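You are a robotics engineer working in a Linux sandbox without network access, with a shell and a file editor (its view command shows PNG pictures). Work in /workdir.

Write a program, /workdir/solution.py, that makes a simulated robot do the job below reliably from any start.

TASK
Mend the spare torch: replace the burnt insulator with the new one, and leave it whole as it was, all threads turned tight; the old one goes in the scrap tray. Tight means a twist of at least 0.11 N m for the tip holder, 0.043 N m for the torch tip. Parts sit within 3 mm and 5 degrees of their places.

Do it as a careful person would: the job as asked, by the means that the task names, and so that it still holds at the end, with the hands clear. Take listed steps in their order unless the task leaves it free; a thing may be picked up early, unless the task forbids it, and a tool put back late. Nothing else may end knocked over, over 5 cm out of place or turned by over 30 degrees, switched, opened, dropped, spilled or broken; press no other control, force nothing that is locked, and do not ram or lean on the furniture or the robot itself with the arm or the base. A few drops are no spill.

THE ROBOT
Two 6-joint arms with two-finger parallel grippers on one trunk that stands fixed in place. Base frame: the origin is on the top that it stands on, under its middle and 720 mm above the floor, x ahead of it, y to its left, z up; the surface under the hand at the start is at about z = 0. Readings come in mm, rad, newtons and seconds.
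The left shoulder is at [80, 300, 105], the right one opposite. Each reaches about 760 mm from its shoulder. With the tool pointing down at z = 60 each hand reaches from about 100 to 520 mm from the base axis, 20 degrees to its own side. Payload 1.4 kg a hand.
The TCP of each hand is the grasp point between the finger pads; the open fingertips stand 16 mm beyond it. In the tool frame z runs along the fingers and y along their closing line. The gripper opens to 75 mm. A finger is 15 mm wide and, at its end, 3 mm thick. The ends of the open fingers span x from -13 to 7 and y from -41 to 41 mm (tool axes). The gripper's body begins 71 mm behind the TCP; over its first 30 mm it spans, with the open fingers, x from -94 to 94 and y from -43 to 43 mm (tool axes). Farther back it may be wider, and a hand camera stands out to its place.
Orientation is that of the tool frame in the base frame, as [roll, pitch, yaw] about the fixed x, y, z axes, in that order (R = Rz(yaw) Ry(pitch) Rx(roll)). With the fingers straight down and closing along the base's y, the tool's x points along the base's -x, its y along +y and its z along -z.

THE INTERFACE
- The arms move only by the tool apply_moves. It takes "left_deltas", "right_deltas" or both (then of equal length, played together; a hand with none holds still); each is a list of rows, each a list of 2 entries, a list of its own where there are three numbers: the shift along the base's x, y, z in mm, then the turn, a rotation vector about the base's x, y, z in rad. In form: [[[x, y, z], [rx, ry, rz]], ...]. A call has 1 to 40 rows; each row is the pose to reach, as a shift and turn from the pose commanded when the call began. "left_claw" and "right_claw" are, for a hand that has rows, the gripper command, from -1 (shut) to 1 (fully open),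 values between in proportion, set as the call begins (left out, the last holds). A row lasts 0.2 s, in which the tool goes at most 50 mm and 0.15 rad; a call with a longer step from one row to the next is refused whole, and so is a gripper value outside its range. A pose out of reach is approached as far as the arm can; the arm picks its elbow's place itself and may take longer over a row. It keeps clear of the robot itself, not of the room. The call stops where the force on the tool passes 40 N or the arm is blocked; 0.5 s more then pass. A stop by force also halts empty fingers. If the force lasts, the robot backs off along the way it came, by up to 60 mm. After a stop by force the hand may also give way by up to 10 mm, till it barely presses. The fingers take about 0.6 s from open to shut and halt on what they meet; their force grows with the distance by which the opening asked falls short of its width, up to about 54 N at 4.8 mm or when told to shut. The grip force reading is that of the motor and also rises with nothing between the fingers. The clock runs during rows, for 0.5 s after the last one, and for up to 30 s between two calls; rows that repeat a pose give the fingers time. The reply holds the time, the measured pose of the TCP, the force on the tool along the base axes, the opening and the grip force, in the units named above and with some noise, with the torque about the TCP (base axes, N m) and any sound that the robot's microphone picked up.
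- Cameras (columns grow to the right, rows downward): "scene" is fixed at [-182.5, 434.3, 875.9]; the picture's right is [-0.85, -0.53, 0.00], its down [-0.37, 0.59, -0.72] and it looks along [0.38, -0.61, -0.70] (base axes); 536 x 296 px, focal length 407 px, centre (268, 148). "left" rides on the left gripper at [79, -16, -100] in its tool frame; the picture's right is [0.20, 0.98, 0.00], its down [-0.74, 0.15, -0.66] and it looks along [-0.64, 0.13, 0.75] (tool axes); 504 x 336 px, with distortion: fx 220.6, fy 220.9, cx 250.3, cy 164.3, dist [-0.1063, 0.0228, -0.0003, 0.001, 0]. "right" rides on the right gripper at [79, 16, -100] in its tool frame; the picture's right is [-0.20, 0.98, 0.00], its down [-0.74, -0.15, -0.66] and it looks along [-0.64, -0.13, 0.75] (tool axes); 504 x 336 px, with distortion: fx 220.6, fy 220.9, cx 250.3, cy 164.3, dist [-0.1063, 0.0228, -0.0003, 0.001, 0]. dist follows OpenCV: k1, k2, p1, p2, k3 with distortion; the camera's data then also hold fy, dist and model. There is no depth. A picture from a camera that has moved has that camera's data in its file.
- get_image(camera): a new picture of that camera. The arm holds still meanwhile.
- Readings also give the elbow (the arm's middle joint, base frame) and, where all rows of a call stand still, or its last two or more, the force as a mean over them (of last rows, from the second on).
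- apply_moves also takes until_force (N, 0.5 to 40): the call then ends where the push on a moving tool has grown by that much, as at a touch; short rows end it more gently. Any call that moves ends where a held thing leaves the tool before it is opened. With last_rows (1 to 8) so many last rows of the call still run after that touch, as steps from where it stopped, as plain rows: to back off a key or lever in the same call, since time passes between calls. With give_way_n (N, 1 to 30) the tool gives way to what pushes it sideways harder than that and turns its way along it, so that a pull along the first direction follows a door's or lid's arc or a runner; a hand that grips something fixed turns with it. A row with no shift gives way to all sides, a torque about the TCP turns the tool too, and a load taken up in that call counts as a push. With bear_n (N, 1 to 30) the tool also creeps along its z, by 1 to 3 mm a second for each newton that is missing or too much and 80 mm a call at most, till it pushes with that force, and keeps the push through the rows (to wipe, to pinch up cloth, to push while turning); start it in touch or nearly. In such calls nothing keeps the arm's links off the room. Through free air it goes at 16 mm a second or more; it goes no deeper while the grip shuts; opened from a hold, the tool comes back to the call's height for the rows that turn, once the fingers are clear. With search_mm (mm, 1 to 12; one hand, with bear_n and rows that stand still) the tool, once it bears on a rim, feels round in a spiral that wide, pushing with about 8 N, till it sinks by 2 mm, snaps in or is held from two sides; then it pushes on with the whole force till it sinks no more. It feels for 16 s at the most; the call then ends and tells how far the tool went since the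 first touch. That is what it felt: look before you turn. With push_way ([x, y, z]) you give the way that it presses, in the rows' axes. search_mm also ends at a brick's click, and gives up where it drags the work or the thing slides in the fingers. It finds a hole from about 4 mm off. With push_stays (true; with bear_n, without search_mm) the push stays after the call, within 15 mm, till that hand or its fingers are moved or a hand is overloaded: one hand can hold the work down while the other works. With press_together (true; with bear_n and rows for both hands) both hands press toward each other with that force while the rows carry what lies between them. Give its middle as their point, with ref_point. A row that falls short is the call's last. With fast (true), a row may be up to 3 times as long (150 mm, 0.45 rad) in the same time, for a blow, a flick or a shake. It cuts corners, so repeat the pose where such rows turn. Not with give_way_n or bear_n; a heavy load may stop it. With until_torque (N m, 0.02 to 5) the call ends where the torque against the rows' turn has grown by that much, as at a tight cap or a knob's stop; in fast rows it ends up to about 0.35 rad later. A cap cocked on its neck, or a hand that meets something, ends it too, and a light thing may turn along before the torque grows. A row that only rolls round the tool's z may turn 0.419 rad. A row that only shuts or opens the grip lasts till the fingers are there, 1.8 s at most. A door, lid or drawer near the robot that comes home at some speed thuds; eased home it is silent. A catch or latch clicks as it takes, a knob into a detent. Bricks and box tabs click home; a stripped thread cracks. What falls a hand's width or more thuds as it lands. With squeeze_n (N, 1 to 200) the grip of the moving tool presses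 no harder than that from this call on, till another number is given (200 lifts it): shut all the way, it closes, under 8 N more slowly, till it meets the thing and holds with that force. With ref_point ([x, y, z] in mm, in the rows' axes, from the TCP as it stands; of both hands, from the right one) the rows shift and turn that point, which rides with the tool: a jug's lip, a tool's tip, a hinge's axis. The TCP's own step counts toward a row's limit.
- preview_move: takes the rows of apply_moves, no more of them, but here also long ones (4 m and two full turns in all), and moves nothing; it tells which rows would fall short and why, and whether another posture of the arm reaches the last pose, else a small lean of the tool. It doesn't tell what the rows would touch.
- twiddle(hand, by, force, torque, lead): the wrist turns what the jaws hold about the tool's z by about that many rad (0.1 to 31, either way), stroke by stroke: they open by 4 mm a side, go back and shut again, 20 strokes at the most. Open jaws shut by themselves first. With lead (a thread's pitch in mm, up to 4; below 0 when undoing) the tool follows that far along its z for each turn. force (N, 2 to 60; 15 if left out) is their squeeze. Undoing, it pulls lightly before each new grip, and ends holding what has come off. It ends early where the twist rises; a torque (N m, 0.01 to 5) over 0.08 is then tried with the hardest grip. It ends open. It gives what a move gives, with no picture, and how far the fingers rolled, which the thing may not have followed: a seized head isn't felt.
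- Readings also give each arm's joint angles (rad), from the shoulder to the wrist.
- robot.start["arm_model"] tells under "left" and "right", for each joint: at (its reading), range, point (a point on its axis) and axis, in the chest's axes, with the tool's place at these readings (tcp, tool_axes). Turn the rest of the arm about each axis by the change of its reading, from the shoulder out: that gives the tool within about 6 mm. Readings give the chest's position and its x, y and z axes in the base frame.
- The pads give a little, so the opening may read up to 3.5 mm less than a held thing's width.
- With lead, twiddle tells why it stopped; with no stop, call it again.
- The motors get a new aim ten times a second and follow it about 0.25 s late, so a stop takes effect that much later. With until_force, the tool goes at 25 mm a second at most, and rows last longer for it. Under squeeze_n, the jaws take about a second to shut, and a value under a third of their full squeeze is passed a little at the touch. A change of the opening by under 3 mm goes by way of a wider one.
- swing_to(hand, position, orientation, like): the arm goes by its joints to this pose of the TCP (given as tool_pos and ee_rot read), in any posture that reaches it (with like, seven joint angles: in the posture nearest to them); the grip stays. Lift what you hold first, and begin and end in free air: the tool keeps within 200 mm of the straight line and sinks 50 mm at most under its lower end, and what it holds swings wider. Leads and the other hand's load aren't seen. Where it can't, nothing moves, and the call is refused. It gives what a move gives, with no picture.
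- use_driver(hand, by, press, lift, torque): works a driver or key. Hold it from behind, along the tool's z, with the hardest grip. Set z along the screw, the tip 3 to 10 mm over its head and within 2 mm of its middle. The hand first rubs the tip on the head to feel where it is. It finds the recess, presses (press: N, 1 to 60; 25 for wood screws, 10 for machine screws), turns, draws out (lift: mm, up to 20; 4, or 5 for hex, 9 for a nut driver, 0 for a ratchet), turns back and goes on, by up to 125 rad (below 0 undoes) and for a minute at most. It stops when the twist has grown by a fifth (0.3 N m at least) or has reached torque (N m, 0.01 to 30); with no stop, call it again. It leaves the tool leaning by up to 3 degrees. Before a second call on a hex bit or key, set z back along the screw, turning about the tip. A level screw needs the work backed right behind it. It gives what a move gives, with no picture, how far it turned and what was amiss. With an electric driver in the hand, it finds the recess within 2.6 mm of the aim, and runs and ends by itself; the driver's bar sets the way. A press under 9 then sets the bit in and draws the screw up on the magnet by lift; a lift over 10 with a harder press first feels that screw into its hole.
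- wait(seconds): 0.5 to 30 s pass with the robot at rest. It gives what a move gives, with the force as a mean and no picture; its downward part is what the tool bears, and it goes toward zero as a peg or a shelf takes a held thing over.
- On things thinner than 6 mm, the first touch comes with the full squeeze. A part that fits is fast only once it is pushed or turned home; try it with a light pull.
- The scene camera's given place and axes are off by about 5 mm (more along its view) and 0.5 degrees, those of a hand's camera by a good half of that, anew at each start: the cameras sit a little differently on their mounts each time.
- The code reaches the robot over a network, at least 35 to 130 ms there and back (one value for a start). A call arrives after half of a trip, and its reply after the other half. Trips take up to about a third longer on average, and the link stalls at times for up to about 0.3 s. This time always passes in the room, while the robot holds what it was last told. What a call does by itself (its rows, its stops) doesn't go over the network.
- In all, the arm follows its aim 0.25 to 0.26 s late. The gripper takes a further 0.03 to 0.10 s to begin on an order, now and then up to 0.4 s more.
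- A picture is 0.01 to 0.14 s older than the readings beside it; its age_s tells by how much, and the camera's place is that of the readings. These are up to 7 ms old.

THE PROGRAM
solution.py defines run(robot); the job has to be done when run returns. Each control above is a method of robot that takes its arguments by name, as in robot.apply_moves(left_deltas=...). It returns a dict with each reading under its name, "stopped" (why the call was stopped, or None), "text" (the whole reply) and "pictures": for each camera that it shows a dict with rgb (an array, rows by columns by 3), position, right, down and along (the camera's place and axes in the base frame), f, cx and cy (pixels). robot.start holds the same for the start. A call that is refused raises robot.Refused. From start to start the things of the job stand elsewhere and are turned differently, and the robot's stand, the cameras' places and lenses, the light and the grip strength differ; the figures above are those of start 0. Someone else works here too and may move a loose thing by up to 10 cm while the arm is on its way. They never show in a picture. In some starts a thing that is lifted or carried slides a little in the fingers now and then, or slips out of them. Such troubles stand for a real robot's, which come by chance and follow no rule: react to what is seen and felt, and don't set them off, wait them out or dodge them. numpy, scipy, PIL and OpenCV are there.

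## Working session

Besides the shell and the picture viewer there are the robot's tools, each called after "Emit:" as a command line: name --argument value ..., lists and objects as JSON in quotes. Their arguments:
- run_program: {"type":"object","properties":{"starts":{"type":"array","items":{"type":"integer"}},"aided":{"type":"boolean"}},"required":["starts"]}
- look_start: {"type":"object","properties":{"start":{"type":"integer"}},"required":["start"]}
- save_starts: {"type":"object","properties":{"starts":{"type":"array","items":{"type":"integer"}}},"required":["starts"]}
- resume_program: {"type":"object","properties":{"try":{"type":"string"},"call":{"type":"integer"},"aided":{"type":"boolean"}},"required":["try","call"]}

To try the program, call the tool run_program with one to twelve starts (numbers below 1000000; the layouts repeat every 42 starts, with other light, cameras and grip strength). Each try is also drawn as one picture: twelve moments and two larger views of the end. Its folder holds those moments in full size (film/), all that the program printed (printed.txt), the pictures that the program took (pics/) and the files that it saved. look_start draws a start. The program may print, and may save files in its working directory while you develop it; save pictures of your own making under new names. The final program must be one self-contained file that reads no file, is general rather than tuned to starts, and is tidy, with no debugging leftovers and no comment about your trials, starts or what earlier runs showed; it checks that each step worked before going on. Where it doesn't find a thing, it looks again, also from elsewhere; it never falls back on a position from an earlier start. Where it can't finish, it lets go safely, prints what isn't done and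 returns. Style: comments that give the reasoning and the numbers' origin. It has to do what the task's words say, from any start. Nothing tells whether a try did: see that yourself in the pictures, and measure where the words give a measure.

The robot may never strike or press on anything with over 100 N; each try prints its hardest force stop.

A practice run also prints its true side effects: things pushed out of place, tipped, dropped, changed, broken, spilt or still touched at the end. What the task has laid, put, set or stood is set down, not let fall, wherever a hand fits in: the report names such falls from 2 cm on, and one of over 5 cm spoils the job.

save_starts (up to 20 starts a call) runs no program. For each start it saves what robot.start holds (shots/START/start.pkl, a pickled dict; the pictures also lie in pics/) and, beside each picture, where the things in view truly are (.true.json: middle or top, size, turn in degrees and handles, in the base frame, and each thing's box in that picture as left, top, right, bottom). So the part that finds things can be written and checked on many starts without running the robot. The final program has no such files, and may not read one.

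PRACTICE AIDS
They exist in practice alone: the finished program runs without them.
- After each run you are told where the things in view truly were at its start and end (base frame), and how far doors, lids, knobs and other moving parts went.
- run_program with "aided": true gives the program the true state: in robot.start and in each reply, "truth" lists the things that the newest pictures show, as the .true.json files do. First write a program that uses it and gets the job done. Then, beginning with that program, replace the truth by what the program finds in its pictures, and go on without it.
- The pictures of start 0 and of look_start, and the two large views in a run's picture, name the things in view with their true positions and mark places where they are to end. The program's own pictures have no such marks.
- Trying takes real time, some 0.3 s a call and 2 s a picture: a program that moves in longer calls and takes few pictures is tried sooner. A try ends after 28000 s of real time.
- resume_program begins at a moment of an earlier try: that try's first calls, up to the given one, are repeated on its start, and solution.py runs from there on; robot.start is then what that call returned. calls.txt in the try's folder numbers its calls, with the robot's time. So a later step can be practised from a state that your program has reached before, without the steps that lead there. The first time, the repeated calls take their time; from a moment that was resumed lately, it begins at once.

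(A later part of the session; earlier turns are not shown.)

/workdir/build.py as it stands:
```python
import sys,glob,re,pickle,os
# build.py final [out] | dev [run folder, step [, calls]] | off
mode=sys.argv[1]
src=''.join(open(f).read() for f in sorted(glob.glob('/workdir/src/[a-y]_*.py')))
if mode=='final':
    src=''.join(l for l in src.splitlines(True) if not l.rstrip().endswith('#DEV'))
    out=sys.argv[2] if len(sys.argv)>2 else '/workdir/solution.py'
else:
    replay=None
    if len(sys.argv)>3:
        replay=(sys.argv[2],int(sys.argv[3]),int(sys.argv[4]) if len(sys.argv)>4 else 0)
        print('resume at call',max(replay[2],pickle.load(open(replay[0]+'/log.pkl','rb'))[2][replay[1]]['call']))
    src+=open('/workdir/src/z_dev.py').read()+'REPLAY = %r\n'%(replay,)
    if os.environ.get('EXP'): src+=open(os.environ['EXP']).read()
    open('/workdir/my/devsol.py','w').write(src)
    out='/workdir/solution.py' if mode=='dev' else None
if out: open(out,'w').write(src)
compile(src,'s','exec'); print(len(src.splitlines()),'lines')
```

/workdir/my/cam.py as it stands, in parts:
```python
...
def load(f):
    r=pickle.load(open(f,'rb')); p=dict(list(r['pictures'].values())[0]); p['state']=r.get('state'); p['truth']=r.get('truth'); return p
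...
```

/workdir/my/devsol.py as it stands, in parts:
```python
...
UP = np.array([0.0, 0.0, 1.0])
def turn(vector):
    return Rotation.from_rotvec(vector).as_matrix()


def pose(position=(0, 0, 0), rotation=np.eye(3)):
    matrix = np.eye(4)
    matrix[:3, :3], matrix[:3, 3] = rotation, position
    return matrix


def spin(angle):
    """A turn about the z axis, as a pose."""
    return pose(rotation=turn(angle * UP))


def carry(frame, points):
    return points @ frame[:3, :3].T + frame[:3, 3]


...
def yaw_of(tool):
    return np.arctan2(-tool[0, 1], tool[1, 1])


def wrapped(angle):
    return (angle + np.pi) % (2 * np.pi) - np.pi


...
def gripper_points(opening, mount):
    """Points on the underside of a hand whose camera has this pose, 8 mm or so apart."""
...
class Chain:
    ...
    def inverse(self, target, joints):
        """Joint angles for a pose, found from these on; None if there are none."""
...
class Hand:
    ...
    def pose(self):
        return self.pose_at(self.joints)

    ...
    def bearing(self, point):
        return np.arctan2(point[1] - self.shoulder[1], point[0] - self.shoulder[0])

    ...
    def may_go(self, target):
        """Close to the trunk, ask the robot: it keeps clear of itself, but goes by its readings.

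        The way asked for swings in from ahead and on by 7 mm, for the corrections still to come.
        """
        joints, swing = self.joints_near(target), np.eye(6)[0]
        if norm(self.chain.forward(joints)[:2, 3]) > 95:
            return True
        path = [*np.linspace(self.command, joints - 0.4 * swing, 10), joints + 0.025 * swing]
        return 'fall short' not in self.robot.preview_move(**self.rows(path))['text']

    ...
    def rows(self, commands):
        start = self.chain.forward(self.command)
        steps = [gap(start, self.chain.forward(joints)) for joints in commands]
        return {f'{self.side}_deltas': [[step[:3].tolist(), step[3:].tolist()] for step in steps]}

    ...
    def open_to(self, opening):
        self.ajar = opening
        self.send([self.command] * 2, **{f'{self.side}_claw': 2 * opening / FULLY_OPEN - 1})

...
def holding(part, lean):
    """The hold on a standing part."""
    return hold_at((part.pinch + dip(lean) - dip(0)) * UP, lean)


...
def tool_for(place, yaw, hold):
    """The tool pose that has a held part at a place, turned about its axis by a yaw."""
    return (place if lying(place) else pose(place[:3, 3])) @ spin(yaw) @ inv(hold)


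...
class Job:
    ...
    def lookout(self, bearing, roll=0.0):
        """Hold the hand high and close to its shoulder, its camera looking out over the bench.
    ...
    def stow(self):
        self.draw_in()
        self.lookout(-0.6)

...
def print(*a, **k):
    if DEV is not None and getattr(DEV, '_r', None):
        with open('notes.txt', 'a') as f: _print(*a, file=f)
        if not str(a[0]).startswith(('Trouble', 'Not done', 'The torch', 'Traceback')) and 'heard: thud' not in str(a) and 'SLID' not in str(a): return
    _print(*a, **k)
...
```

Emit:
run_program --starts '[169,170,173,178,179,180,181,182]' --aided true

```text
start 169: the program ran to its end; ended at 663 s after 326 calls; force stops 0; side effects: none; picture: runs/041_start169/film.png
truly, at the start (base frame, mm): new insulator middle [131.0, -25.0, 6.0], turned 23.0 degrees; torch nozzle middle [215.0, -55.0, 94.0], turned -90.0 degrees; scrap tray top [192.0, 93.0, 4.0], turned -9.0 degrees; leaflet middle [500.0, -84.0, 133.0], turned -105.0 degrees; scrap tray middle [192.0, 93.0, 14.0], turned -9.0 degrees
truly, at the end (base frame, mm): torch nozzle middle [215.0, -55.0, 94.0], turned -82.0 degrees; burnt insulator middle [194.0, 93.0, 10.0], turned -76.0 degrees; scrap tray top [192.0, 93.0, 4.0], turned -9.0 degrees; scrap tray middle [192.0, 93.0, 14.0], turned -9.0 degrees; leaflet middle [500.0, -84.0, 133.0], turned -105.0 degrees
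The torch is mended.

start 170: the program ran to its end; ended at 662 s after 318 calls; force stops 0; side effects: none; picture: runs/041_start170/film.png
truly, at the start (base frame, mm): new insulator middle [229.0, 47.0, 6.0], turned -36.0 degrees; torch nozzle middle [215.0, -105.0, 94.0], turned -90.0 degrees; scrap tray top [128.0, 2.0, 4.0], turned -94.0 degrees; leaflet middle [560.0, -157.0, 133.0], turned -96.0 degrees; scrap tray middle [128.0, 2.0, 14.0], turned -94.0 degrees
truly, at the end (base frame, mm): torch tip middle [215.0, -105.0, 123.0], turned -109.0 degrees; torch nozzle middle [214.0, -105.0, 94.0], turned -85.0 degrees; burnt insulator middle [128.0, 5.0, 10.0], turned -63.0 degrees; scrap tray top [128.0, 2.0, 4.0], turned -93.0 degrees; scrap tray middle [128.0, 2.0, 14.0], turned -93.0 degrees; leaflet middle [560.0, -157.0, 133.0], turned -96.0 degrees
Trouble in fitting the new insulator: the new insulator is not where it was.
The torch is mended.

start 173: the program ran to its end; ended at 617 s after 317 calls; force stops 0; side effects: none; picture: runs/041_start173/film.png
truly, at the start (base frame, mm): torch nozzle middle [215.0, -55.0, 94.0], turned -90.0 degrees; scrap tray top [195.0, 105.0, 4.0], turned -56.0 degrees; scrap tray middle [195.0, 105.0, 14.0], turned -56.0 degrees; leaflet middle [483.0, 3.0, 133.0], turned -75.0 degrees
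truly, at the end (base frame, mm): gas diffuser middle [306.0, -34.0, 9.0], turned -39.0 degrees; tip holder middle [311.0, -256.0, 11.0], turned -48.0 degrees; torch tip middle [311.0, -256.0, 31.0], turned -48.0 degrees; torch nozzle middle [307.0, -136.0, 44.0], turned -114.0 degrees; burnt insulator middle [196.0, 109.0, 10.0], turned -97.0 degrees; scrap tray top [195.0, 105.0, 4.0], turned -56.0 degrees; scrap tray middle [195.0, 105.0, 14.0], turned -56.0 degrees
Trouble in fitting the new insulator: the new insulator is not where it was.
Trouble in fitting the new insulator: the new insulator was not found.
Trouble in fitting the new insulator: neither hand has a way to move the new insulator.
Trouble in fitting the new insulator: neither hand has a way to move the new insulator.
Trouble in fitting the new insulator: neither hand has a way to move the new insulator.
Trouble in fitting the new insulator: neither hand has a way to move the new insulator.
Trouble in fitting the new insulator: neither hand has a way to move the new insulator.
Not done: fitting the new insulator, fitting the gas diffuser, screwing the tip holder tight, making sure that the tip is tight, fitting the nozzle, clearing the hands

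start 178: the program ran to its end; ended at 667 s after 328 calls; force stops 0; side effects: none; picture: runs/041_start178/film.png
truly, at the start (base frame, mm): new insulator middle [211.0, 44.0, 6.0], turned 98.0 degrees; torch nozzle middle [215.0, -55.0, 94.0], turned -90.0 degrees; scrap tray top [228.0, 169.0, 4.0], turned 145.0 degrees; scrap tray middle [228.0, 169.0, 14.0], turned 145.0 degrees; leaflet middle [453.0, -51.0, 133.0], turned -96.0 degrees
truly, at the end (base frame, mm): torch nozzle middle [215.0, -55.0, 94.0], turned -23.0 degrees; burnt insulator middle [230.0, 172.0, 10.0], turned -69.0 degrees; scrap tray top [228.0, 169.0, 4.0], turned 145.0 degrees; scrap tray middle [228.0, 169.0, 14.0], turned 145.0 degrees; leaflet middle [453.0, -51.0, 133.0], turned -96.0 degrees
[ 140]   SLID
[ 155]   SLID
[ 182]   SLID
[ 307]   SLID
The torch is mended.

start 179: the program ran to its end; ended at 660 s after 322 calls; force stops 0; side effects: none; picture: runs/041_start179/film.png
truly, at the start (base frame, mm): new insulator middle [233.0, -248.0, 6.0], turned 27.0 degrees; torch nozzle middle [215.0, -155.0, 94.0], turned -90.0 degrees; scrap tray top [193.0, 67.0, 4.0], turned 79.0 degrees; leaflet middle [450.0, -252.0, 133.0], turned -93.0 degrees; scrap tray middle [193.0, 67.0, 14.0], turned 79.0 degrees
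truly, at the end (base frame, mm): torch tip middle [215.0, -155.0, 123.0], turned -27.0 degrees; torch nozzle middle [215.0, -155.0, 94.0], turned -90.0 degrees; burnt insulator middle [196.0, 71.0, 10.0], turned -65.0 degrees; scrap tray top [193.0, 67.0, 4.0], turned 79.0 degrees; leaflet middle [450.0, -252.0, 133.0], turned -93.0 degrees; scrap tray middle [193.0, 67.0, 14.0], turned 79.0 degrees
The torch is mended.

start 180: the program ran to its end; ended at 668 s after 324 calls; force stops 0; side effects: none; picture: runs/041_start180/film.png
truly, at the start (base frame, mm): new insulator middle [122.0, -67.0, 6.0], turned -69.0 degrees; torch nozzle middle [215.0, -105.0, 94.0], turned -90.0 degrees; scrap tray top [270.0, 135.0, 4.0], turned -90.0 degrees; scrap tray middle [270.0, 135.0, 14.0], turned -90.0 degrees; leaflet middle [548.0, -51.0, 133.0], turned -79.0 degrees
truly, at the end (base frame, mm): torch tip middle [215.0, -105.0, 123.0], turned 73.0 degrees; torch nozzle middle [215.0, -105.0, 94.0], turned -88.0 degrees; burnt insulator middle [274.0, 141.0, 10.0], turned -74.0 degrees; scrap tray top [270.0, 135.0, 4.0], turned -90.0 degrees; scrap tray middle [270.0, 135.0, 14.0], turned -90.0 degrees; leaflet middle [548.0, -51.0, 133.0], turned -79.0 degrees
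[ 300]   SLID
The torch is mended.

start 181: the program ran to its end; ended at 746 s after 368 calls; force stops 0; side effects: none; picture: runs/041_start181/film.png
truly, at the start (base frame, mm): new insulator middle [181.0, -76.0, 6.0], turned 103.0 degrees; torch nozzle middle [215.0, -155.0, 94.0], turned -90.0 degrees; scrap tray top [171.0, 55.0, 4.0], turned -138.0 degrees; leaflet middle [522.0, -239.0, 133.0], turned -75.0 degrees; scrap tray middle [171.0, 55.0, 14.0], turned -138.0 degrees
truly, at the end (base frame, mm): torch tip middle [215.0, -155.0, 123.0], turned -18.0 degrees; torch nozzle middle [215.0, -155.0, 94.0], turned -90.0 degrees; burnt insulator middle [176.0, 61.0, 10.0], turned 5.0 degrees; scrap tray top [171.0, 55.0, 4.0], turned -138.0 degrees; scrap tray middle [171.0, 55.0, 14.0], turned -138.0 degrees; leaflet middle [522.0, -239.0, 133.0], turned -75.0 degrees
[ 129]   SLID
Trouble in fitting the nozzle: the right hand has no way to put the nozzle down.
Trouble in fitting the nozzle: the right hand has no way to put the nozzle down.
The torch is mended.

start 182: the program ran to its end; ended at 653 s after 330 calls; force stops 0; side effects: none; picture: runs/041_start182/film.png
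truly, at the start (base frame, mm): new insulator middle [365.0, 25.0, 6.0], turned -109.0 degrees; torch nozzle middle [215.0, -55.0, 94.0], turned -90.0 degrees; scrap tray top [192.0, 106.0, 4.0], turned 143.0 degrees; scrap tray middle [192.0, 106.0, 14.0], turned 143.0 degrees; leaflet middle [564.0, 2.0, 133.0], turned -83.0 degrees
truly, at the end (base frame, mm): new insulator middle [215.0, -55.0, 68.0], turned -60.0 degrees; torch tip middle [215.0, -55.0, 123.0], turned 21.0 degrees; torch nozzle middle [215.0, -55.0, 94.0], turned -85.0 degrees; burnt insulator middle [195.0, 110.0, 10.0], turned -90.0 degrees; scrap tray top [192.0, 106.0, 4.0], turned 143.0 degrees; scrap tray middle [192.0, 106.0, 14.0], turned 143.0 degrees; leaflet middle [564.0, 2.0, 133.0], turned -83.0 degrees
The torch is mended.
```

```bash
cd /workdir && cat my/pr.sh my/tr.sh && awk '/STEP 5/{f=1} f' runs/041_start173/notes.txt | cut -c1-220 | head -90
```

```text
#!/bin/bash
f=runs/$1/notes.txt; [ -f $f ] || f=runs/$1/printed.txt
grep -vE "^ +truth|  seen|  go |plate\?" $f | sed 's/np.float64//g' | cut -c1-${2:-200}
#!/bin/bash
# tr.sh run from-pattern thing [lines]
sed -n "/$2/,\$p" runs/$1/notes.txt | grep -v "plate?" | sed 's/np.float64//g' | awk -v n="$3" '/truth/{ if (match($0,n" [^;]*")) {s=substr($0,RSTART,RLENGTH); if (s!=l) print "      T", s; l=s}; next} {print}' | cut -c1-170 | head -${4:-80}
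[ 139] STEP 5 fitting the new insulator cpu 13.44
[ 139] plan new insulator ('right', np.float64(9.0), 'lean', np.float64(0.0), 'swing', np.float64(0.0))
[ 139] TAKE new insulator
[ 140] travel [-89.6   4.7  58. ] clear 15 at 127.07 127.07 11
         truth new insulator [28.0, -57.0, 6.0]; gas diffuser [306.0, -34.0, 9.0]; torch nozzle [307.0, -136.0, 44.0]; burnt insulator [196.0, 109.0, 10.0]; scrap tray [195.0, 105.0, 14.0]
[ 142]   seen [ 2.78  0.37  0.95  0.24 -0.   -0.26] 0.99 238 at [-87.     4.42  59.89]
[ 142]   match new insulator  [-89.6 -10.3   6. ] 0.00 110
Trouble in fitting the new insulator: the new insulator is not where it was.
      go [ 0.   0.  49.9] -> [-0.6  0.9 -0.5 -0.1  0.1 -0. ] 
[ 145] FIND new insulator
         truth new insulator [28.0, -57.0, 6.0]; gas diffuser [306.0, -34.0, 9.0]; torch nozzle [307.0, -136.0, 44.0]; burnt insulator [196.0, 109.0, 10.0]; scrap tray [195.0, 105.0, 14.0]
[ 146]   seen [-1.5   0.87 -0.71  0.    0.02  0.17] 0.98 271 at [-86.85   4.07 109.78]
[ 146]   match new insulator  [-188.22   -9.48    6.  ] 0.90 117
[ 146]   match new insulator lying [-187.65   -9.92   10.5 ] 0.47 109
[ 148] travel [ -94.92 -103.43  160.  ] clear 15 at 119.78 160.00 8
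         truth tip holder [311.0, -256.0, 11.0]; torch tip [311.0, -256.0, 31.0]; torch nozzle [307.0, -136.0, 44.0]; scrap tray [195.0, 105.0, 14.0]
[ 153]   seen no plate 0.00 0
         truth gas diffuser [306.0, -34.0, 9.0]; tip holder [311.0, -256.0, 11.0]; torch tip [311.0, -256.0, 31.0]; torch nozzle [307.0, -136.0, 44.0]; scrap tray [195.0, 105.0, 14.0]
[ 155]   seen [-0.67 -0.88  0.12  0.38  0.09 -0.4 ] 0.98 136 at [   0.29 -235.49  190.21]
         truth new insulator [28.0, -57.0, 6.0]; tip holder [311.0, -256.0, 11.0]; torch tip [311.0, -256.0, 31.0]; torch nozzle [307.0, -136.0, 44.0]; burnt insulator [196.0, 109.0, 10.0]; scrap tray [195.0, 105.0, 14.0
[ 157]   seen no plate 0.99 92
         truth tip holder [311.0, -256.0, 11.0]; torch tip [311.0, -256.0, 31.0]; torch nozzle [307.0, -136.0, 44.0]; burnt insulator [196.0, 109.0, 10.0]; scrap tray [195.0, 105.0, 14.0]
[ 159]   seen [-0.01 -0.86  0.25  0.09 -0.03 -0.19] 0.95 215 at [ -25.28 -159.66  190.72]
         truth new insulator [28.0, -57.0, 6.0]; gas diffuser [306.0, -34.0, 9.0]; tip holder [311.0, -256.0, 11.0]; torch tip [311.0, -256.0, 31.0]; torch nozzle [307.0, -136.0, 44.0]; burnt insulator [196.0, 109.0, 10.
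[ 161]   seen [ 1.   -0.3  -0.17  0.04 -0.22 -0.22] 0.95 166 at [-129.24  -94.92  189.67]
         truth new insulator [28.0, -57.0, 6.0]; gas diffuser [306.0, -34.0, 9.0]; tip holder [311.0, -256.0, 11.0]; torch tip [311.0, -256.0, 31.0]; torch nozzle [307.0, -136.0, 44.0]; burnt insulator [196.0, 109.0, 10.
[ 163]   seen [-1.13 -1.03  0.01  0.03 -0.01  0.13] 0.95 166 at [ -89.43 -107.72  190.58]
[ 163] trunk? [-30. -30.   0.] 0.00 0
[ 163] trunk? [ 24. -26.   0.] 0.00 52
[ 163] trunk? [ -7.29 -10.3    0.  ] 0.76 72
[ 163] trunk? [ -8.01 -10.59   0.  ] 0.75 141
[ 163]   match new insulator  [ 120.08 -194.76    6.  ] 0.00 0
[ 163]   match new insulator lying [ 111.08 -190.19   10.5 ] 0.00 0
[ 163]   match new insulator  [-187.12   -9.06    6.  ] 0.72 72
[ 163]   match new insulator lying [-185.64  -12.02   10.5 ] 0.62 68
[ 163]   match new insulator  [-186.35   -9.07    6.  ] 0.58 78
[ 163]   match new insulator lying [-186.52  -11.22   10.5 ] 0.61 64
[ 163]   match new insulator  [ 114.61 -198.51    6.  ] 0.20 20
[ 163]   match new insulator lying [ 107.58 -201.57   10.5 ] 0.32 19
[ 163] travel [ -88.12 -106.26  160.  ] clear 15 at 190.56 160.00 4
         truth new insulator [28.0, -57.0, 6.0]; gas diffuser [306.0, -34.0, 9.0]; tip holder [311.0, -256.0, 11.0]; torch tip [311.0, -256.0, 31.0]; torch nozzle [307.0, -136.0, 44.0]; burnt insulator [196.0, 109.0, 10.
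[ 168]   seen [-0.51  0.22 -0.3   0.17 -0.1   0.12] 0.98 167 at [ -50.81 -130.3   190.25]
         truth new insulator [28.0, -57.0, 6.0]; gas diffuser [306.0, -34.0, 9.0]; tip holder [311.0, -256.0, 11.0]; torch tip [311.0, -256.0, 31.0]; torch nozzle [307.0, -136.0, 44.0]; scrap tray [195.0, 105.0, 14.0]
[ 170]   seen [-0.83  0.91  0.08  0.29  0.04  0.17] 0.96 123 at [ -18.78 -169.81  189.71]
         truth gas diffuser [306.0, -34.0, 9.0]; tip holder [311.0, -256.0, 11.0]; torch tip [311.0, -256.0, 31.0]; torch nozzle [307.0, -136.0, 44.0]; burnt insulator [196.0, 109.0, 10.0]; scrap tray [195.0, 105.0, 14.0
[ 172]   seen [ 0.07 -0.44  0.33  0.31  0.17  0.1 ] 0.97 279 at [  -5.24 -198.27  190.47]
         truth torch nozzle [307.0, -136.0, 44.0]; burnt insulator [196.0, 109.0, 10.0]; scrap tray [195.0, 105.0, 14.0]
[ 174]   seen [ 1.16 -0.82 -0.31  0.15  0.01 -0.12] 0.97 216 at [ -67.45 -118.07  189.84]
         truth new insulator [28.0, -57.0, 6.0]; gas diffuser [306.0, -34.0, 9.0]; tip holder [311.0, -256.0, 11.0]; torch tip [311.0, -256.0, 31.0]; torch nozzle [307.0, -136.0, 44.0]; burnt insulator [196.0, 109.0, 10.
[ 176]   seen [-0.   -0.92 -0.12 -0.04 -0.29 -0.12] 0.93 173 at [-130.49  -95.15  189.67]
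[ 176] trunk? [ -7.6  -11.05   0.  ] 0.64 77
[ 176] trunk? [ -8.07 -10.83   0.  ] 0.69 118
[ 176] trunk? [-30. -30.   0.] 0.00 0
[ 176] trunk? [-30. -30.   0.] 0.00 0
[ 176] trunk? [ -8.08 -10.37   0.  ] 0.80 110
[ 176]   match new insulator  [-187.2    -8.67    6.  ] 0.62 61
[ 176]   match new insulator lying [-186.79  -10.87   10.5 ] 0.70 50
[ 176]   match new insulator  [ 114.29 -191.44    6.  ] 0.00 27
[ 176]   match new insulator lying [ 109.53 -189.88   10.5 ] 0.00 0
[ 176]   match new insulator  [ 133.89 -195.12    6.  ] 0.00 0
[ 176]   match new insulator lying [ 111.98 -202.91   10.5 ] 0.00 0
[ 176]   match new insulator  [-187.25   -8.69    6.  ] 0.75 68
[ 176]   match new insulator lying [-185.07  -14.49   10.5 ] 0.54 70
[ 176]   match new insulator  [ 113.68 -202.12    6.  ] 0.00 0
[ 176]   match new insulator lying [ 109.41 -188.59   10.5 ] 0.00 0
[ 176]   match new insulator  [-186.89   -9.81    6.  ] 0.78 51
[ 176]   match new insulator lying [-184.13  -12.02   10.5 ] 0.51 45
[ 176] travel [ -94.92 -103.43  160.  ] clear 15 at 189.77 160.00 5
         truth new insulator [28.0, -57.0, 6.0]; gas diffuser [306.0, -34.0, 9.0]; tip holder [311.0, -256.0, 11.0]; torch tip [311.0, -256.0, 31.0]; torch nozzle [307.0, -136.0, 44.0]; burnt insulator [196.0, 109.0, 10.
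[ 181] mount [  84.74  -10.71 -105.54] 0.50 109
         truth new insulator [28.0, -57.0, 6.0]; gas diffuser [306.0, -34.0, 9.0]; tip holder [311.0, -256.0, 11.0]; torch tip [311.0, -256.0, 31.0]; torch nozzle [307.0, -136.0, 44.0]; burnt insulator [196.0, 109.0, 10.
[ 183] mount [ 79.51 -12.49 -97.27] 0.85 119
         truth new insulator [28.0, -57.0, 6.0]; gas diffuser [306.0, -34.0, 9.0]; tip holder [311.0, -256.0, 11.0]; torch tip [311.0, -256.0, 31.0]; torch nozzle [307.0, -136.0, 44.0]; burnt insulator [196.0, 109.0, 10.
[ 187]   seen no plate 0.00 0
         truth new insulator [28.0, -57.0, 6.0]; gas diffuser [306.0, -34.0, 9.0]; tip holder [311.0, -256.0, 11.0]; torch tip [311.0, -256.0, 31.0]; torch nozzle [307.0, -136.0, 44.0]; burnt insulator [196.0, 109.0, 10.
[ 189]   seen no plate 0.00 0
         truth new insulator [28.0, -57.0, 6.0]; gas diffuser [306.0, -34.0, 9.0]; tip holder [311.0, -256.0, 11.0]; torch tip [311.0, -256.0, 31.0]; torch nozzle [307.0, -136.0, 44.0]; burnt insulator [196.0, 109.0, 10.
[ 191]   plate? [ 493.75 -285.13    0.  ] [ 505.24 -255.05   -0.1 ] 0.42 33
[ 191]   plate? [179.39 -52.37   0.  ] [184.46 -34.64   0.54] 0.28 18
[ 191]   plate? [176.87 -29.04   0.  ] [186.71 -11.56  15.69] 0.32 22
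[ 191]   plate? [ 514.12 -321.67    0.  ] [ 545.26 -306.49  -16.2 ] 0.43 42
[ 191]   plate? [181.91 -75.7    0.  ] [191.5  -48.65 -14.73] 0.33 21
[ 191]   seen no plate 0.00 0
         truth new insulator [28.0, -57.0, 6.0]; gas diffuser [306.0, -34.0, 9.0]; tip holder [311.0, -256.0, 11.0]; torch tip [311.0, -256.0, 31.0]; torch nozzle [307.0, -136.0, 44.0]; burnt insulator [196.0, 109.0, 10.
[ 193]   plate? [187.24 -50.54   0.  ] [189.3  -55.33   0.9 ] 0.73 184
[ 193]   plate? [182.05 -32.69   0.  ] [189.07 -54.18   1.81] 0.71 174
[ 193]   plate? [192.43 -68.38   0.  ] [189.57 -56.39   0.1 ] 0.73 183
[ 193]   seen [-18.06  -8.     3.26   1.19  -3.31   5.71] 0.73 184 at [-43.83 265.57 192.36]
         truth new insulator [28.0, -57.0, 6.0]; gas diffuser [306.0, -34.0, 9.0]; tip holder [311.0, -256.0, 11.0]; torch tip [311.0, -256.0, 31.0]; torch nozzle [307.0, -136.0, 44.0]; burnt insulator [196.0, 109.0, 10.
[ 195]   seen no plate 0.70 86
```

View /workdir/runs/041_start173/film.png

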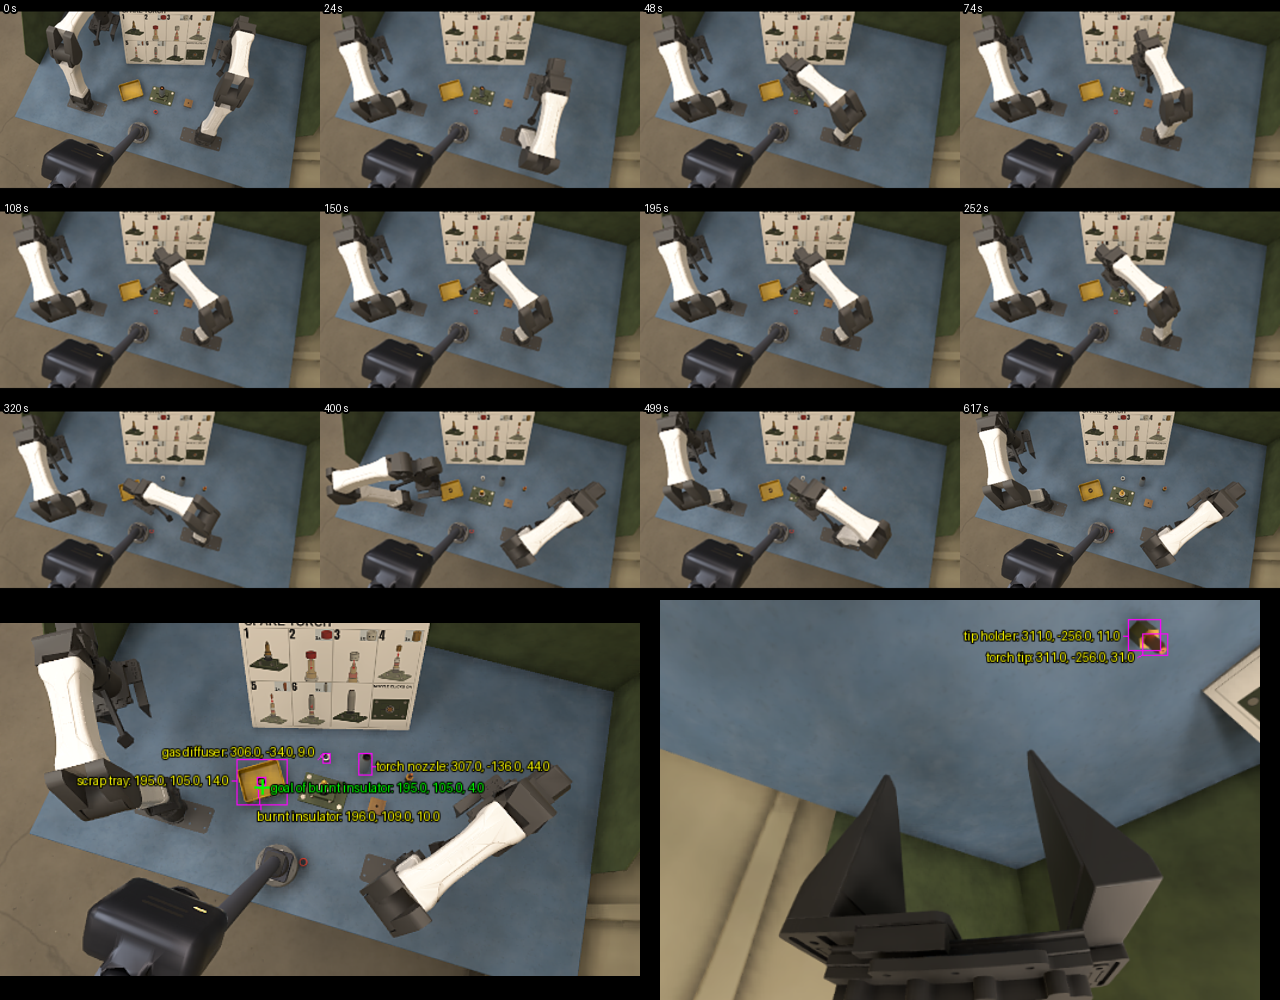

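```bash
cd /workdir && my/pr.sh 041_start173 170 | awk '/STEP 5/{f=1} f' | grep -vE "match new.* 0\.[0-4][0-9] |trunk\?" | sed -n 22,90p; grep -c preview runs/041_start173/calls.txt; grep "trunk?" runs/041_start173/notes.txt | head -12; ls exp
```

```text
[ 183] mount [ 79.51 -12.49 -97.27] 0.85 119
[ 197] travel [-88.64 219.57 160.  ] clear 15 at 189.40 160.00 4
[ 210] travel [-94.92 216.96 160.  ] clear 15 at 190.44 160.00 5
[ 214] travel [ -62.77 -102.28  140.  ] clear 15 at 188.61 140.00 28
[ 216] travel [-20.92 -34.09 140.  ] clear 15 at 139.83 140.00 7
[ 218]   on torch new insulator [ 0.06 -0.01 93.35] 0.07 91
[ 218]   on torch new insulator [-0.05 -0.02 59.7 ] 0.37 82
Trouble in fitting the new insulator: the new insulator was not found.
[ 220] FIND new insulator
[ 221] travel [ -70.88 -115.34  160.  ] clear 15 at 139.10 160.00 7
[ 236]   match new insulator  [-187.01   -9.23    6.  ] 0.69 72
[ 236]   match new insulator lying [-186.76  -12.06   10.5 ] 0.65 69
[ 236]   match new insulator  [-186.43   -9.15    6.  ] 0.58 77
[ 236]   match new insulator lying [-186.85  -11.31   10.5 ] 0.55 64
[ 239] travel [-184.07   -9.49  130.56] clear 9 at 230.56 230.56 24
[ 241]   match new insulator  [-188.49  -10.49    6.  ] 0.74 72
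[ 241]   match new insulator lying [-187.9   -11.25   10.5 ] 0.63 52
[ 241] plan new insulator None
[ 242] plan new insulator None
Trouble in fitting the new insulator: neither hand has a way to move the new insulator.
[ 244] travel [ -94.92 -103.43  160.  ] clear 6 at 214.97 214.97 24
[ 259]   match nozzle  [ 93.74 -77.71  47.17] 0.79 107
[ 259]   match tip holder  [ 102.85 -195.94   25.39] 0.85 80
[ 259]   match gas diffuser  [96.04 31.07 11.01] 0.38 37
[ 259]   match burnt insulator  [-25.48 161.25  11.8 ] 0.68 31
[ 259]   match new insulator  [-187.05   -8.76    6.  ] 0.68 73
[ 259]   match nozzle  [ 92.51 -78.08  47.17] 0.97 33
[ 259]   match tip holder  [  99.96 -195.5    25.39] 0.57 56
[ 259]   match gas diffuser  [96.89 28.59 11.01] 0.44 34
[ 259]   match burnt insulator  [-40.7 152.4  11.8] 0.38 16
[ 259]   match new insulator  [-186.5    -9.05    6.  ] 0.57 77
[ 259]   match nozzle  [ 94.14 -77.99  47.17] 0.80 99
[ 259]   match tip holder  [ 104.14 -196.49   25.39] 0.93 59
[ 259]   match gas diffuser  [97.53 16.73 11.01] 0.00 0
[ 259]   match burnt insulator  [-25.37 162.29  11.8 ] 0.76 49
[ 259]   match nozzle  [ 93.65 -80.73  47.17] 0.78 94
[ 259]   match tip holder  [ 105.13 -197.77   25.39] 0.91 56
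[ 259]   match gas diffuser  [75.03  9.23 11.01] 0.00 0
[ 259]   match burnt insulator  [-40.37 147.29  11.8 ] 0.00 0
[ 259]   match nozzle  [ 93.99 -77.68  47.17] 0.66 125
[ 259]   match tip holder  [ 104.22 -196.23   25.39] 0.98 58
[ 259]   match gas diffuser  [88.67 23.25 11.01] 0.60 77
[ 259]   match burnt insulator  [-40.37 147.29  11.8 ] 0.00 0
[ 259]   match nozzle  [108.65 -95.73  47.17] 0.00 23
[ 259]   match tip holder  [ 103.79 -198.33   25.39] 0.84 82
[ 259]   match gas diffuser  [75.03  9.23 11.01] 0.00 0
[ 259]   match burnt insulator  [-40.37 147.29  11.8 ] 0.00 0
[ 259] plan new insulator None
[ 259] plan new insulator None
Trouble in fitting the new insulator: neither hand has a way to move the new insulator.
[ 261] travel [ -87.13 -106.71  160.  ] clear 15 at 190.38 160.00 4
[ 276]   match nozzle  [ 93.21 -77.85  47.17] 0.80 107
[ 276]   match tip holder  [ 102.92 -195.89   25.39] 0.72 79
[ 276]   match gas diffuser  [93.62 28.92 11.01] 0.54 37
[ 276]   match burnt insulator  [-25.77 161.52  11.8 ] 0.71 31
[ 276]   match new insulator  [-187.21   -9.13    6.  ] 0.72 72
[ 276]   match nozzle  [ 92.16 -78.2   47.17] 0.95 37
[ 276]   match tip holder  [ 103.22 -196.19   25.39] 0.73 56
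[ 276]   match gas diffuser  [94.38 28.1  11.01] 0.56 34
[ 276]   match burnt insulator  [-37.93 149.65  11.8 ] 0.38 16
[ 276]   match new insulator  [-186.45   -8.87    6.  ] 0.56 78
[ 276]   match nozzle  [ 94.31 -77.9   47.17] 0.79 98
[ 276]   match tip holder  [ 104.21 -196.41   25.39] 0.95 58
[ 276]   match gas diffuser  [99.03 16.73 11.01] 0.00 0
[ 276]   match burnt insulator  [-25.32 162.1   11.8 ] 0.69 49
[ 276]   match nozzle  [ 93.47 -80.73  47.17] 0.79 94
[ 276]   match tip holder  [ 105.23 -197.55   25.39] 0.86 56
[ 276]   match gas diffuser  [105.03   9.23  11.01] 0.00 0
[ 276]   match burnt insulator  [-40.37 147.29  11.8 ] 0.00 0
5
[  24] trunk? [ -6. -18.   0.] 0.00 0
[  24] trunk? [ -7.2  -10.01   0.  ] 0.62 73
[  24] trunk? [-8.63 -9.84  0.  ] 0.74 139
[ 163] trunk? [-30. -30.   0.] 0.00 0
[ 163] trunk? [ 24. -26.   0.] 0.00 52
[ 163] trunk? [ -7.29 -10.3    0.  ] 0.76 72
[ 163] trunk? [ -8.01 -10.59   0.  ] 0.75 141
[ 176] trunk? [ -7.6  -11.05   0.  ] 0.64 77
[ 176] trunk? [ -8.07 -10.83   0.  ] 0.69 118
[ 176] trunk? [-30. -30.   0.] 0.00 0
[ 176] trunk? [-30. -30.   0.] 0.00 0
[ 176] trunk? [ -8.08 -10.37   0.  ] 0.80 110
base.py
e1.py
e2.py
e3.py
e4.py
e5.py
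probe.py
probe2.py
```

```bash
cd /workdir && cat exp/probe2.py; sed -n 1,40p my/plansim.py; grep -h "trunk?" runs/04*/notes.txt runs/039*/notes.txt | awk '{n=NF; if ($n>50) print $(n-1), $n}' | sort -n | tr '\n' ';'
```

```text
def _run(robot):
    job = Job(robot); out = []; rng = np.random.default_rng(0); ring = job.new
    for job.hand in job.hands[::-1]: job.stow()
    def ik(h, target):
        b = h.bearing(target[:3, 3])
        j = h.chain.inverse(target, np.array([h.inward * b, 0.4, 1.3, 1.2, np.pi / 2, h.inward * wrapped(b - yaw_of(target))]))
        return j if j is not None and ((j > h.chain.low + .04) & (j < h.chain.high - .04)).all() else None
    for h in job.hands:
        job.hand = h; h.open_to(37); job.lookout(0.3); n = 0
        todo = [(np.array([77., -15, 0]), y, l) for y in np.arange(-3.14, 3.14, .2) for l in (-.5, -.35, -.2, 0, .2, .4, .6)]
        for _ in range(700):
            a = rng.uniform(-1.5, .6) * h.inward; r = rng.uniform(68, 125)
            todo.append((np.array([r * np.cos(a), r * np.sin(a), rng.choice([0, 0, 40, 110])]), rng.uniform(-3.14, 3.14), rng.uniform(-.5, .7)))
        for p, yaw, lean in todo:
            t = tool_for(pose(p), yaw, holding(ring, lean)); j = ik(h, t)
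            if j is None: continue
            far = ik(h, pose([110, 0, 30]) @ t)
            if far is None: continue
            rep = robot.preview_move(**h.rows([far, j]))
            out.append((h.side, p, yaw, lean, j, rep['text']))
        job.lookout(-0.6)
    print('Trouble', len(out))
    pickle.dump(out, open('probe.pkl', 'wb'))
"""kinematic dry run with stubbed vision: plansim.py [-m] starts..."""
import sys,io,contextlib,json,glob,pickle,time; sys.path.insert(0,'/workdir/my')
import devsol
from devsol import *
class D: log=[]; states={}; step=None
devsol.DEV=D
devsol.checkpoint=lambda *a: note('STEP',*a[1:])
def truth(s):
    T={}
    for f in glob.glob(f'/workdir/shots/{s}/pics/*.true.json'):
        d=json.load(open(f))
        for t in (d if isinstance(d,list) else d.get('things',d)): T[t['name']]=t
    return T
W={}
def P(t,z=0): return pose([*t['centre'][:2],z])@spin(np.radians(t['yaw']))
def dense(b):
    b=b[::max(1,len(b)//16)]; t=np.linspace(0,1,25)[:,None,None,None]; return (b[:,None]*t+b[None]*(1-t)).reshape(-1,3)
class FV(View):
    def __init__(s,hand,job):
        s.tool,s.mount,s.opening,s.focus=hand.pose,hand.mount,hand.opening,220.; s.anchored=True
        s.valid=np.zeros((400,600),bool); s.valid[20:380,25:575]=True
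        B=[W['leaf'],carry(W['tray'],TRAY[0][0]),W['block'],*[lathe(t) for t in TRUNK],*[carry(W['torch'],c) for c,_ in TORCH_BASE],carry(W['torch'],STEM)]
        B+=[carry(W[p.name],p.corners) for p in job.bench.parts if W.get(p.name) is not None]
        B+=[lathe((45,0),(45,200))+h.shoulder for h in job.hands if h is not hand]+[box(35,100,0,3)+h.shoulder for h in job.hands]
        cam=inv(s.camera); B=[b for b in B if (carry(cam,b)[:,2]>5).any()]
        B=[dense(b) if (carry(cam,b)[:,2]<=5).any() else b for b in B]; B=[b[carry(cam,b)[:,2]>5] for b in B]; B=[b for b in B if len(b)]
        s.bench=s.open_sight(B+job.hidden(s)); s.B=B
        yy,xx=np.mgrid[:400:4,:600:4]; g=s.on_level(np.c_[xx.ravel(),yy.ravel()].astype(float),0)
        s.bench&=((g[:,0]>-130)&(g[:,0]<650)&(abs(g[:,1])<620)).reshape(100,150).repeat(4,0).repeat(4,1)
    def sees(s,p,but):
        if carry(inv(s.camera),p)[2]<20: return False
        uv=s.project(p)
        if not(35<uv[0]<565 and 30<uv[1]<370): return False
        B=[b for b in s.B if norm(b.mean(0)[:2]-p[:2])>but and norm(b.mean(0)-s.camera[:3,3])<norm(p-s.camera[:3,3])+30]
        return bool(s.sample(s.open_sight(B+s.fingers()),uv))
def observe(job,carve=True):
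    h,b=job.hand,job.bench; v=FV(h,job)
    if v.sees(W['torch'][:3,3],70):
        if b.torch is None:
            b.torch=W['torch']
0.00 52;0.00 52;0.12 64;0.36 70;0.62 73;0.64 77;0.69 118;0.74 134;0.74 139;0.74 65;0.74 84;0.75 141;0.76 72;0.77 136;0.78 60;0.78 72;0.79 128;0.79 71;0.80 110;0.80 142;0.81 142;0.82 136;0.82 142;0.82 60;0.82 98;0.83 127;0.84 131;0.84 138;0.84 69;0.84 74;0.85 127;0.85 135;0.87 134;0.87 139;0.87 62;0.87 82;0.88 137;0.88 138;0.88 77;0.89 54;0.89 76;0.90 111;0.90 120;0.90 126;0.90 137;0.90 60;0.91 78;0.93 107;0.93 83;0.94 109;0.94 139;0.95 126;0.95 139;0.96 120;0.96 134;0.96 139;0.97 126;0.97 71;0.97 74;0.98 103;0.98 126;0.98 136;0.99 106;0.99 126;0.99 71;1.00 122;1.00 126;1.00 137;1.00 137;1.00 69;1.00 69;1.00 71;1.00 71;1.00 73;
```

```bash
cd /workdir && cat > exp/probe3.py <<'EOF'
def _run(robot):
    job = Job(robot); out = []; ring = job.new
    for job.hand in job.hands[::-1]: job.stow()
    def ik(h, target):
        b = h.bearing(target[:3, 3])
        j = h.chain.inverse(target, np.array([h.inward * b, 0.4, 1.3, 1.2, np.pi / 2, h.inward * wrapped(b - yaw_of(target))]))
        return j if j is not None and ((j > h.chain.low + .04) & (j < h.chain.high - .04)).all() else None
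    h = job.hand = job.hands[0]; h.open_to(37); job.lookout(0.3)
    for r, a in ((63.5, -1.11), (63.5, -0.5), (70, -1.11)):
        p = np.array([r * np.cos(a), r * np.sin(a), 0])
        for yaw in np.arange(-0.4, 3.6, .3):
            for lean in (-.5, 0, .4, .7):
                for side in (0, .3, -.3):
                    t = tool_for(pose(p), yaw, holding(ring, lean))
                    about = pose(p + 9 * UP) @ spin(yaw)
                    t = about @ pose(rotation=turn([side, 0, 0])) @ inv(about) @ t
                    j = ik(h, t)
                    if j is None: continue
                    far = ik(h, pose([60, -40, 30]) @ t)
                    if far is None: continue
                    rep = robot.preview_move(**h.rows([far, j]))
                    out.append((r, a, yaw, lean, side, t, rep['text']))
    print('Trouble', len(out))
    pickle.dump(out, open('probe.pkl', 'wb'))
EOF
EXP=exp/probe3.py python build.py dev
```

```text
2008 lines
```

Emit:
run_program --starts '[173]' --aided true

```text
start 173: the program ran to its end; ended at 61 s after 441 calls; force stops 0; side effects: none; picture: runs/042_start173/film.png
truly, at the start (base frame, mm): torch nozzle middle [215.0, -55.0, 94.0], turned -90.0 degrees; scrap tray top [195.0, 105.0, 4.0], turned -56.0 degrees; scrap tray middle [195.0, 105.0, 14.0], turned -56.0 degrees; leaflet middle [483.0, 3.0, 133.0], turned -75.0 degrees
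truly, at the end (base frame, mm): torch tip middle [215.0, -55.0, 123.0], turned -90.0 degrees; torch nozzle middle [215.0, -55.0, 94.0], turned -90.0 degrees; scrap tray top [195.0, 105.0, 4.0], turned -56.0 degrees; scrap tray middle [195.0, 105.0, 14.0], turned -56.0 degrees; leaflet middle [483.0, 3.0, 133.0], turned -75.0 degrees
Trouble 435
```

```bash
cd /workdir && python build.py dev >/dev/null; python - <<'EOF'
import pickle,collections,re,sys,numpy as np
sys.path.insert(0,'my')
from rp import *
O=pickle.load(open('runs/042_start173/probe.pkl','rb'))
c=collections.Counter(re.sub(r'[-\d.]+','#',o[6])[:200] for o in O)
for k,v in c.most_common(5): print(v,k)
mount=pose([79,16,-100])
pts=gripper_points(37,mount)
def clr(t):
    P=carry(t,pts); r=norm(P[:,:2],axis=1); R=np.where(P[:,2]<44,50,np.where(P[:,2]<100,36,22)); return (r-R).min(), P[:,2].min()
for key in sorted({o[:2] for o in O}):
    print(key)
    for o in O:
        if o[:2]==key:
            ok='fall short' not in o[6]; c=clr(o[5])
            if ok or c[0]>0: print('  yaw %.1f lean %.1f side %.1f'%o[2:5],'OK' if ok else '--','clear %.1f low %.1f'%c, '' if ok else re.findall(r'by [\d.]+ ?mm',o[6])[:1])
EOF
```

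```text
259 right hand would fall short: row # (row #: the arm would meet the robot's body; short by # mm and # rad; no clear posture reaches the last pose from here)
74 right hand would fall short: row #, # (row #: the arm would meet the robot's body; short by # mm and # rad; no clear posture reaches the last pose from here)
35 every row is in reach
31 right hand would fall short: row # (row #: the arm would meet the robot's body; short by # mm and # rad; no clear posture reaches the last pose from here; it does with the tool turned by [#, #, #] rad
20 right hand would fall short: row #, # (row #: the arm would meet the robot's body; short by # mm and # rad; no clear posture reaches the last pose from here; it does with the tool turned by [#, #, #] 
(63.5, -1.11)
  yaw -0.4 lean -0.5 side 0.0 OK clear -5.3 low 4.0 
  yaw -0.4 lean -0.5 side 0.3 OK clear -4.8 low -2.9 
  yaw -0.4 lean -0.5 side -0.3 OK clear -4.9 low -2.9 
  yaw 1.7 lean 0.7 side 0.3 -- clear 2.0 low -2.6 ['by 117.0 mm']
  yaw 2.0 lean 0.7 side 0.0 -- clear 4.2 low 3.5 ['by 120.0 mm']
  yaw 2.0 lean 0.7 side 0.3 -- clear 2.2 low -2.6 ['by 98.0 mm']
  yaw 2.0 lean 0.7 side -0.3 -- clear 1.3 low -2.6 ['by 135.0 mm']
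  yaw 2.3 lean 0.7 side 0.0 OK clear -1.5 low 3.5 
  yaw 2.3 lean 0.7 side 0.3 OK clear -0.6 low -2.6 
  yaw 2.3 lean 0.7 side -0.3 -- clear 2.9 low -2.6 ['by 127.0 mm']
(63.5, -0.5)
  yaw -0.4 lean -0.5 side 0.0 OK clear 6.4 low 4.0 
  yaw -0.4 lean -0.5 side 0.3 OK clear 6.2 low -2.9 
  yaw -0.4 lean -0.5 side -0.3 OK clear 6.2 low -2.9 
  yaw -0.4 lean 0.0 side -0.3 OK clear 7.5 low -2.6 
  yaw -0.1 lean -0.5 side 0.0 OK clear 0.4 low 4.0 
  yaw -0.1 lean -0.5 side 0.3 OK clear 0.5 low -2.9 
  yaw -0.1 lean -0.5 side -0.3 OK clear 0.5 low -2.9 
  yaw -0.1 lean 0.0 side 0.3 OK clear 1.2 low -2.6 
  yaw 0.2 lean -0.5 side 0.0 OK clear -5.2 low 4.0 
  yaw 0.2 lean -0.5 side 0.3 OK clear -4.7 low -2.9 
  yaw 0.2 lean -0.5 side -0.3 OK clear -4.8 low -2.9 
  yaw 2.3 lean 0.7 side 0.0 OK clear -2.8 low 3.5 
  yaw 2.3 lean 0.7 side 0.3 OK clear 1.8 low -2.6 
  yaw 2.3 lean 0.7 side -0.3 OK clear -0.6 low -2.6 
  yaw 2.6 lean 0.7 side 0.0 OK clear 3.9 low 3.5 
  yaw 2.6 lean 0.7 side 0.3 OK clear 2.3 low -2.6 
  yaw 2.6 lean 0.7 side -0.3 OK clear 1.1 low -2.6 
  yaw 2.9 lean 0.7 side 0.0 OK clear -1.3 low 3.5 
  yaw 2.9 lean 0.7 side 0.3 OK clear -0.5 low -2.6 
(70, -1.11)
  yaw -0.4 lean -0.5 side 0.0 OK clear 1.0 low 4.0 
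  yaw -0.4 lean -0.5 side 0.3 OK clear 1.5 low -2.9 
  yaw -0.4 lean -0.5 side -0.3 OK clear 1.4 low -2.9 
  yaw -0.4 lean 0.0 side 0.3 OK clear 2.6 low -2.6 
  yaw -0.1 lean -0.5 side 0.0 OK clear -2.3 low 4.0 
  yaw -0.1 lean -0.5 side 0.3 OK clear -1.5 low -2.9 
  yaw 0.2 lean -0.5 side 0.3 OK clear -1.8 low -2.9 
  yaw 1.4 lean 0.7 side 0.3 -- clear 2.9 low -2.6 ['by 111.0 mm']
  yaw 1.7 lean 0.7 side 0.0 -- clear 3.5 low 3.5 ['by 123.0 mm']
  yaw 1.7 lean 0.7 side 0.3 -- clear 8.3 low -2.6 ['by 115.0 mm']
  yaw 1.7 lean 0.7 side -0.3 -- clear 5.9 low -2.6 ['by 132.0 mm']
  yaw 2.0 lean 0.7 side 0.0 -- clear 10.2 low 3.5 ['by 116.0 mm']
  yaw 2.0 lean 0.7 side 0.3 -- clear 8.5 low -2.6 ['by 95.0 mm']
  yaw 2.0 lean 0.7 side -0.3 -- clear 7.6 low -2.6 ['by 132.0 mm']
  yaw 2.3 lean 0.7 side 0.0 OK clear 4.7 low 3.5 
  yaw 2.3 lean 0.7 side 0.3 OK clear 5.9 low -2.6 
  yaw 2.3 lean 0.7 side -0.3 -- clear 9.2 low -2.6 ['by 124.0 mm']
  yaw 2.6 lean 0.7 side 0.0 OK clear -3.7 low 3.5 
  yaw 2.6 lean 0.7 side -0.3 OK clear 4.2 low -2.6 
```

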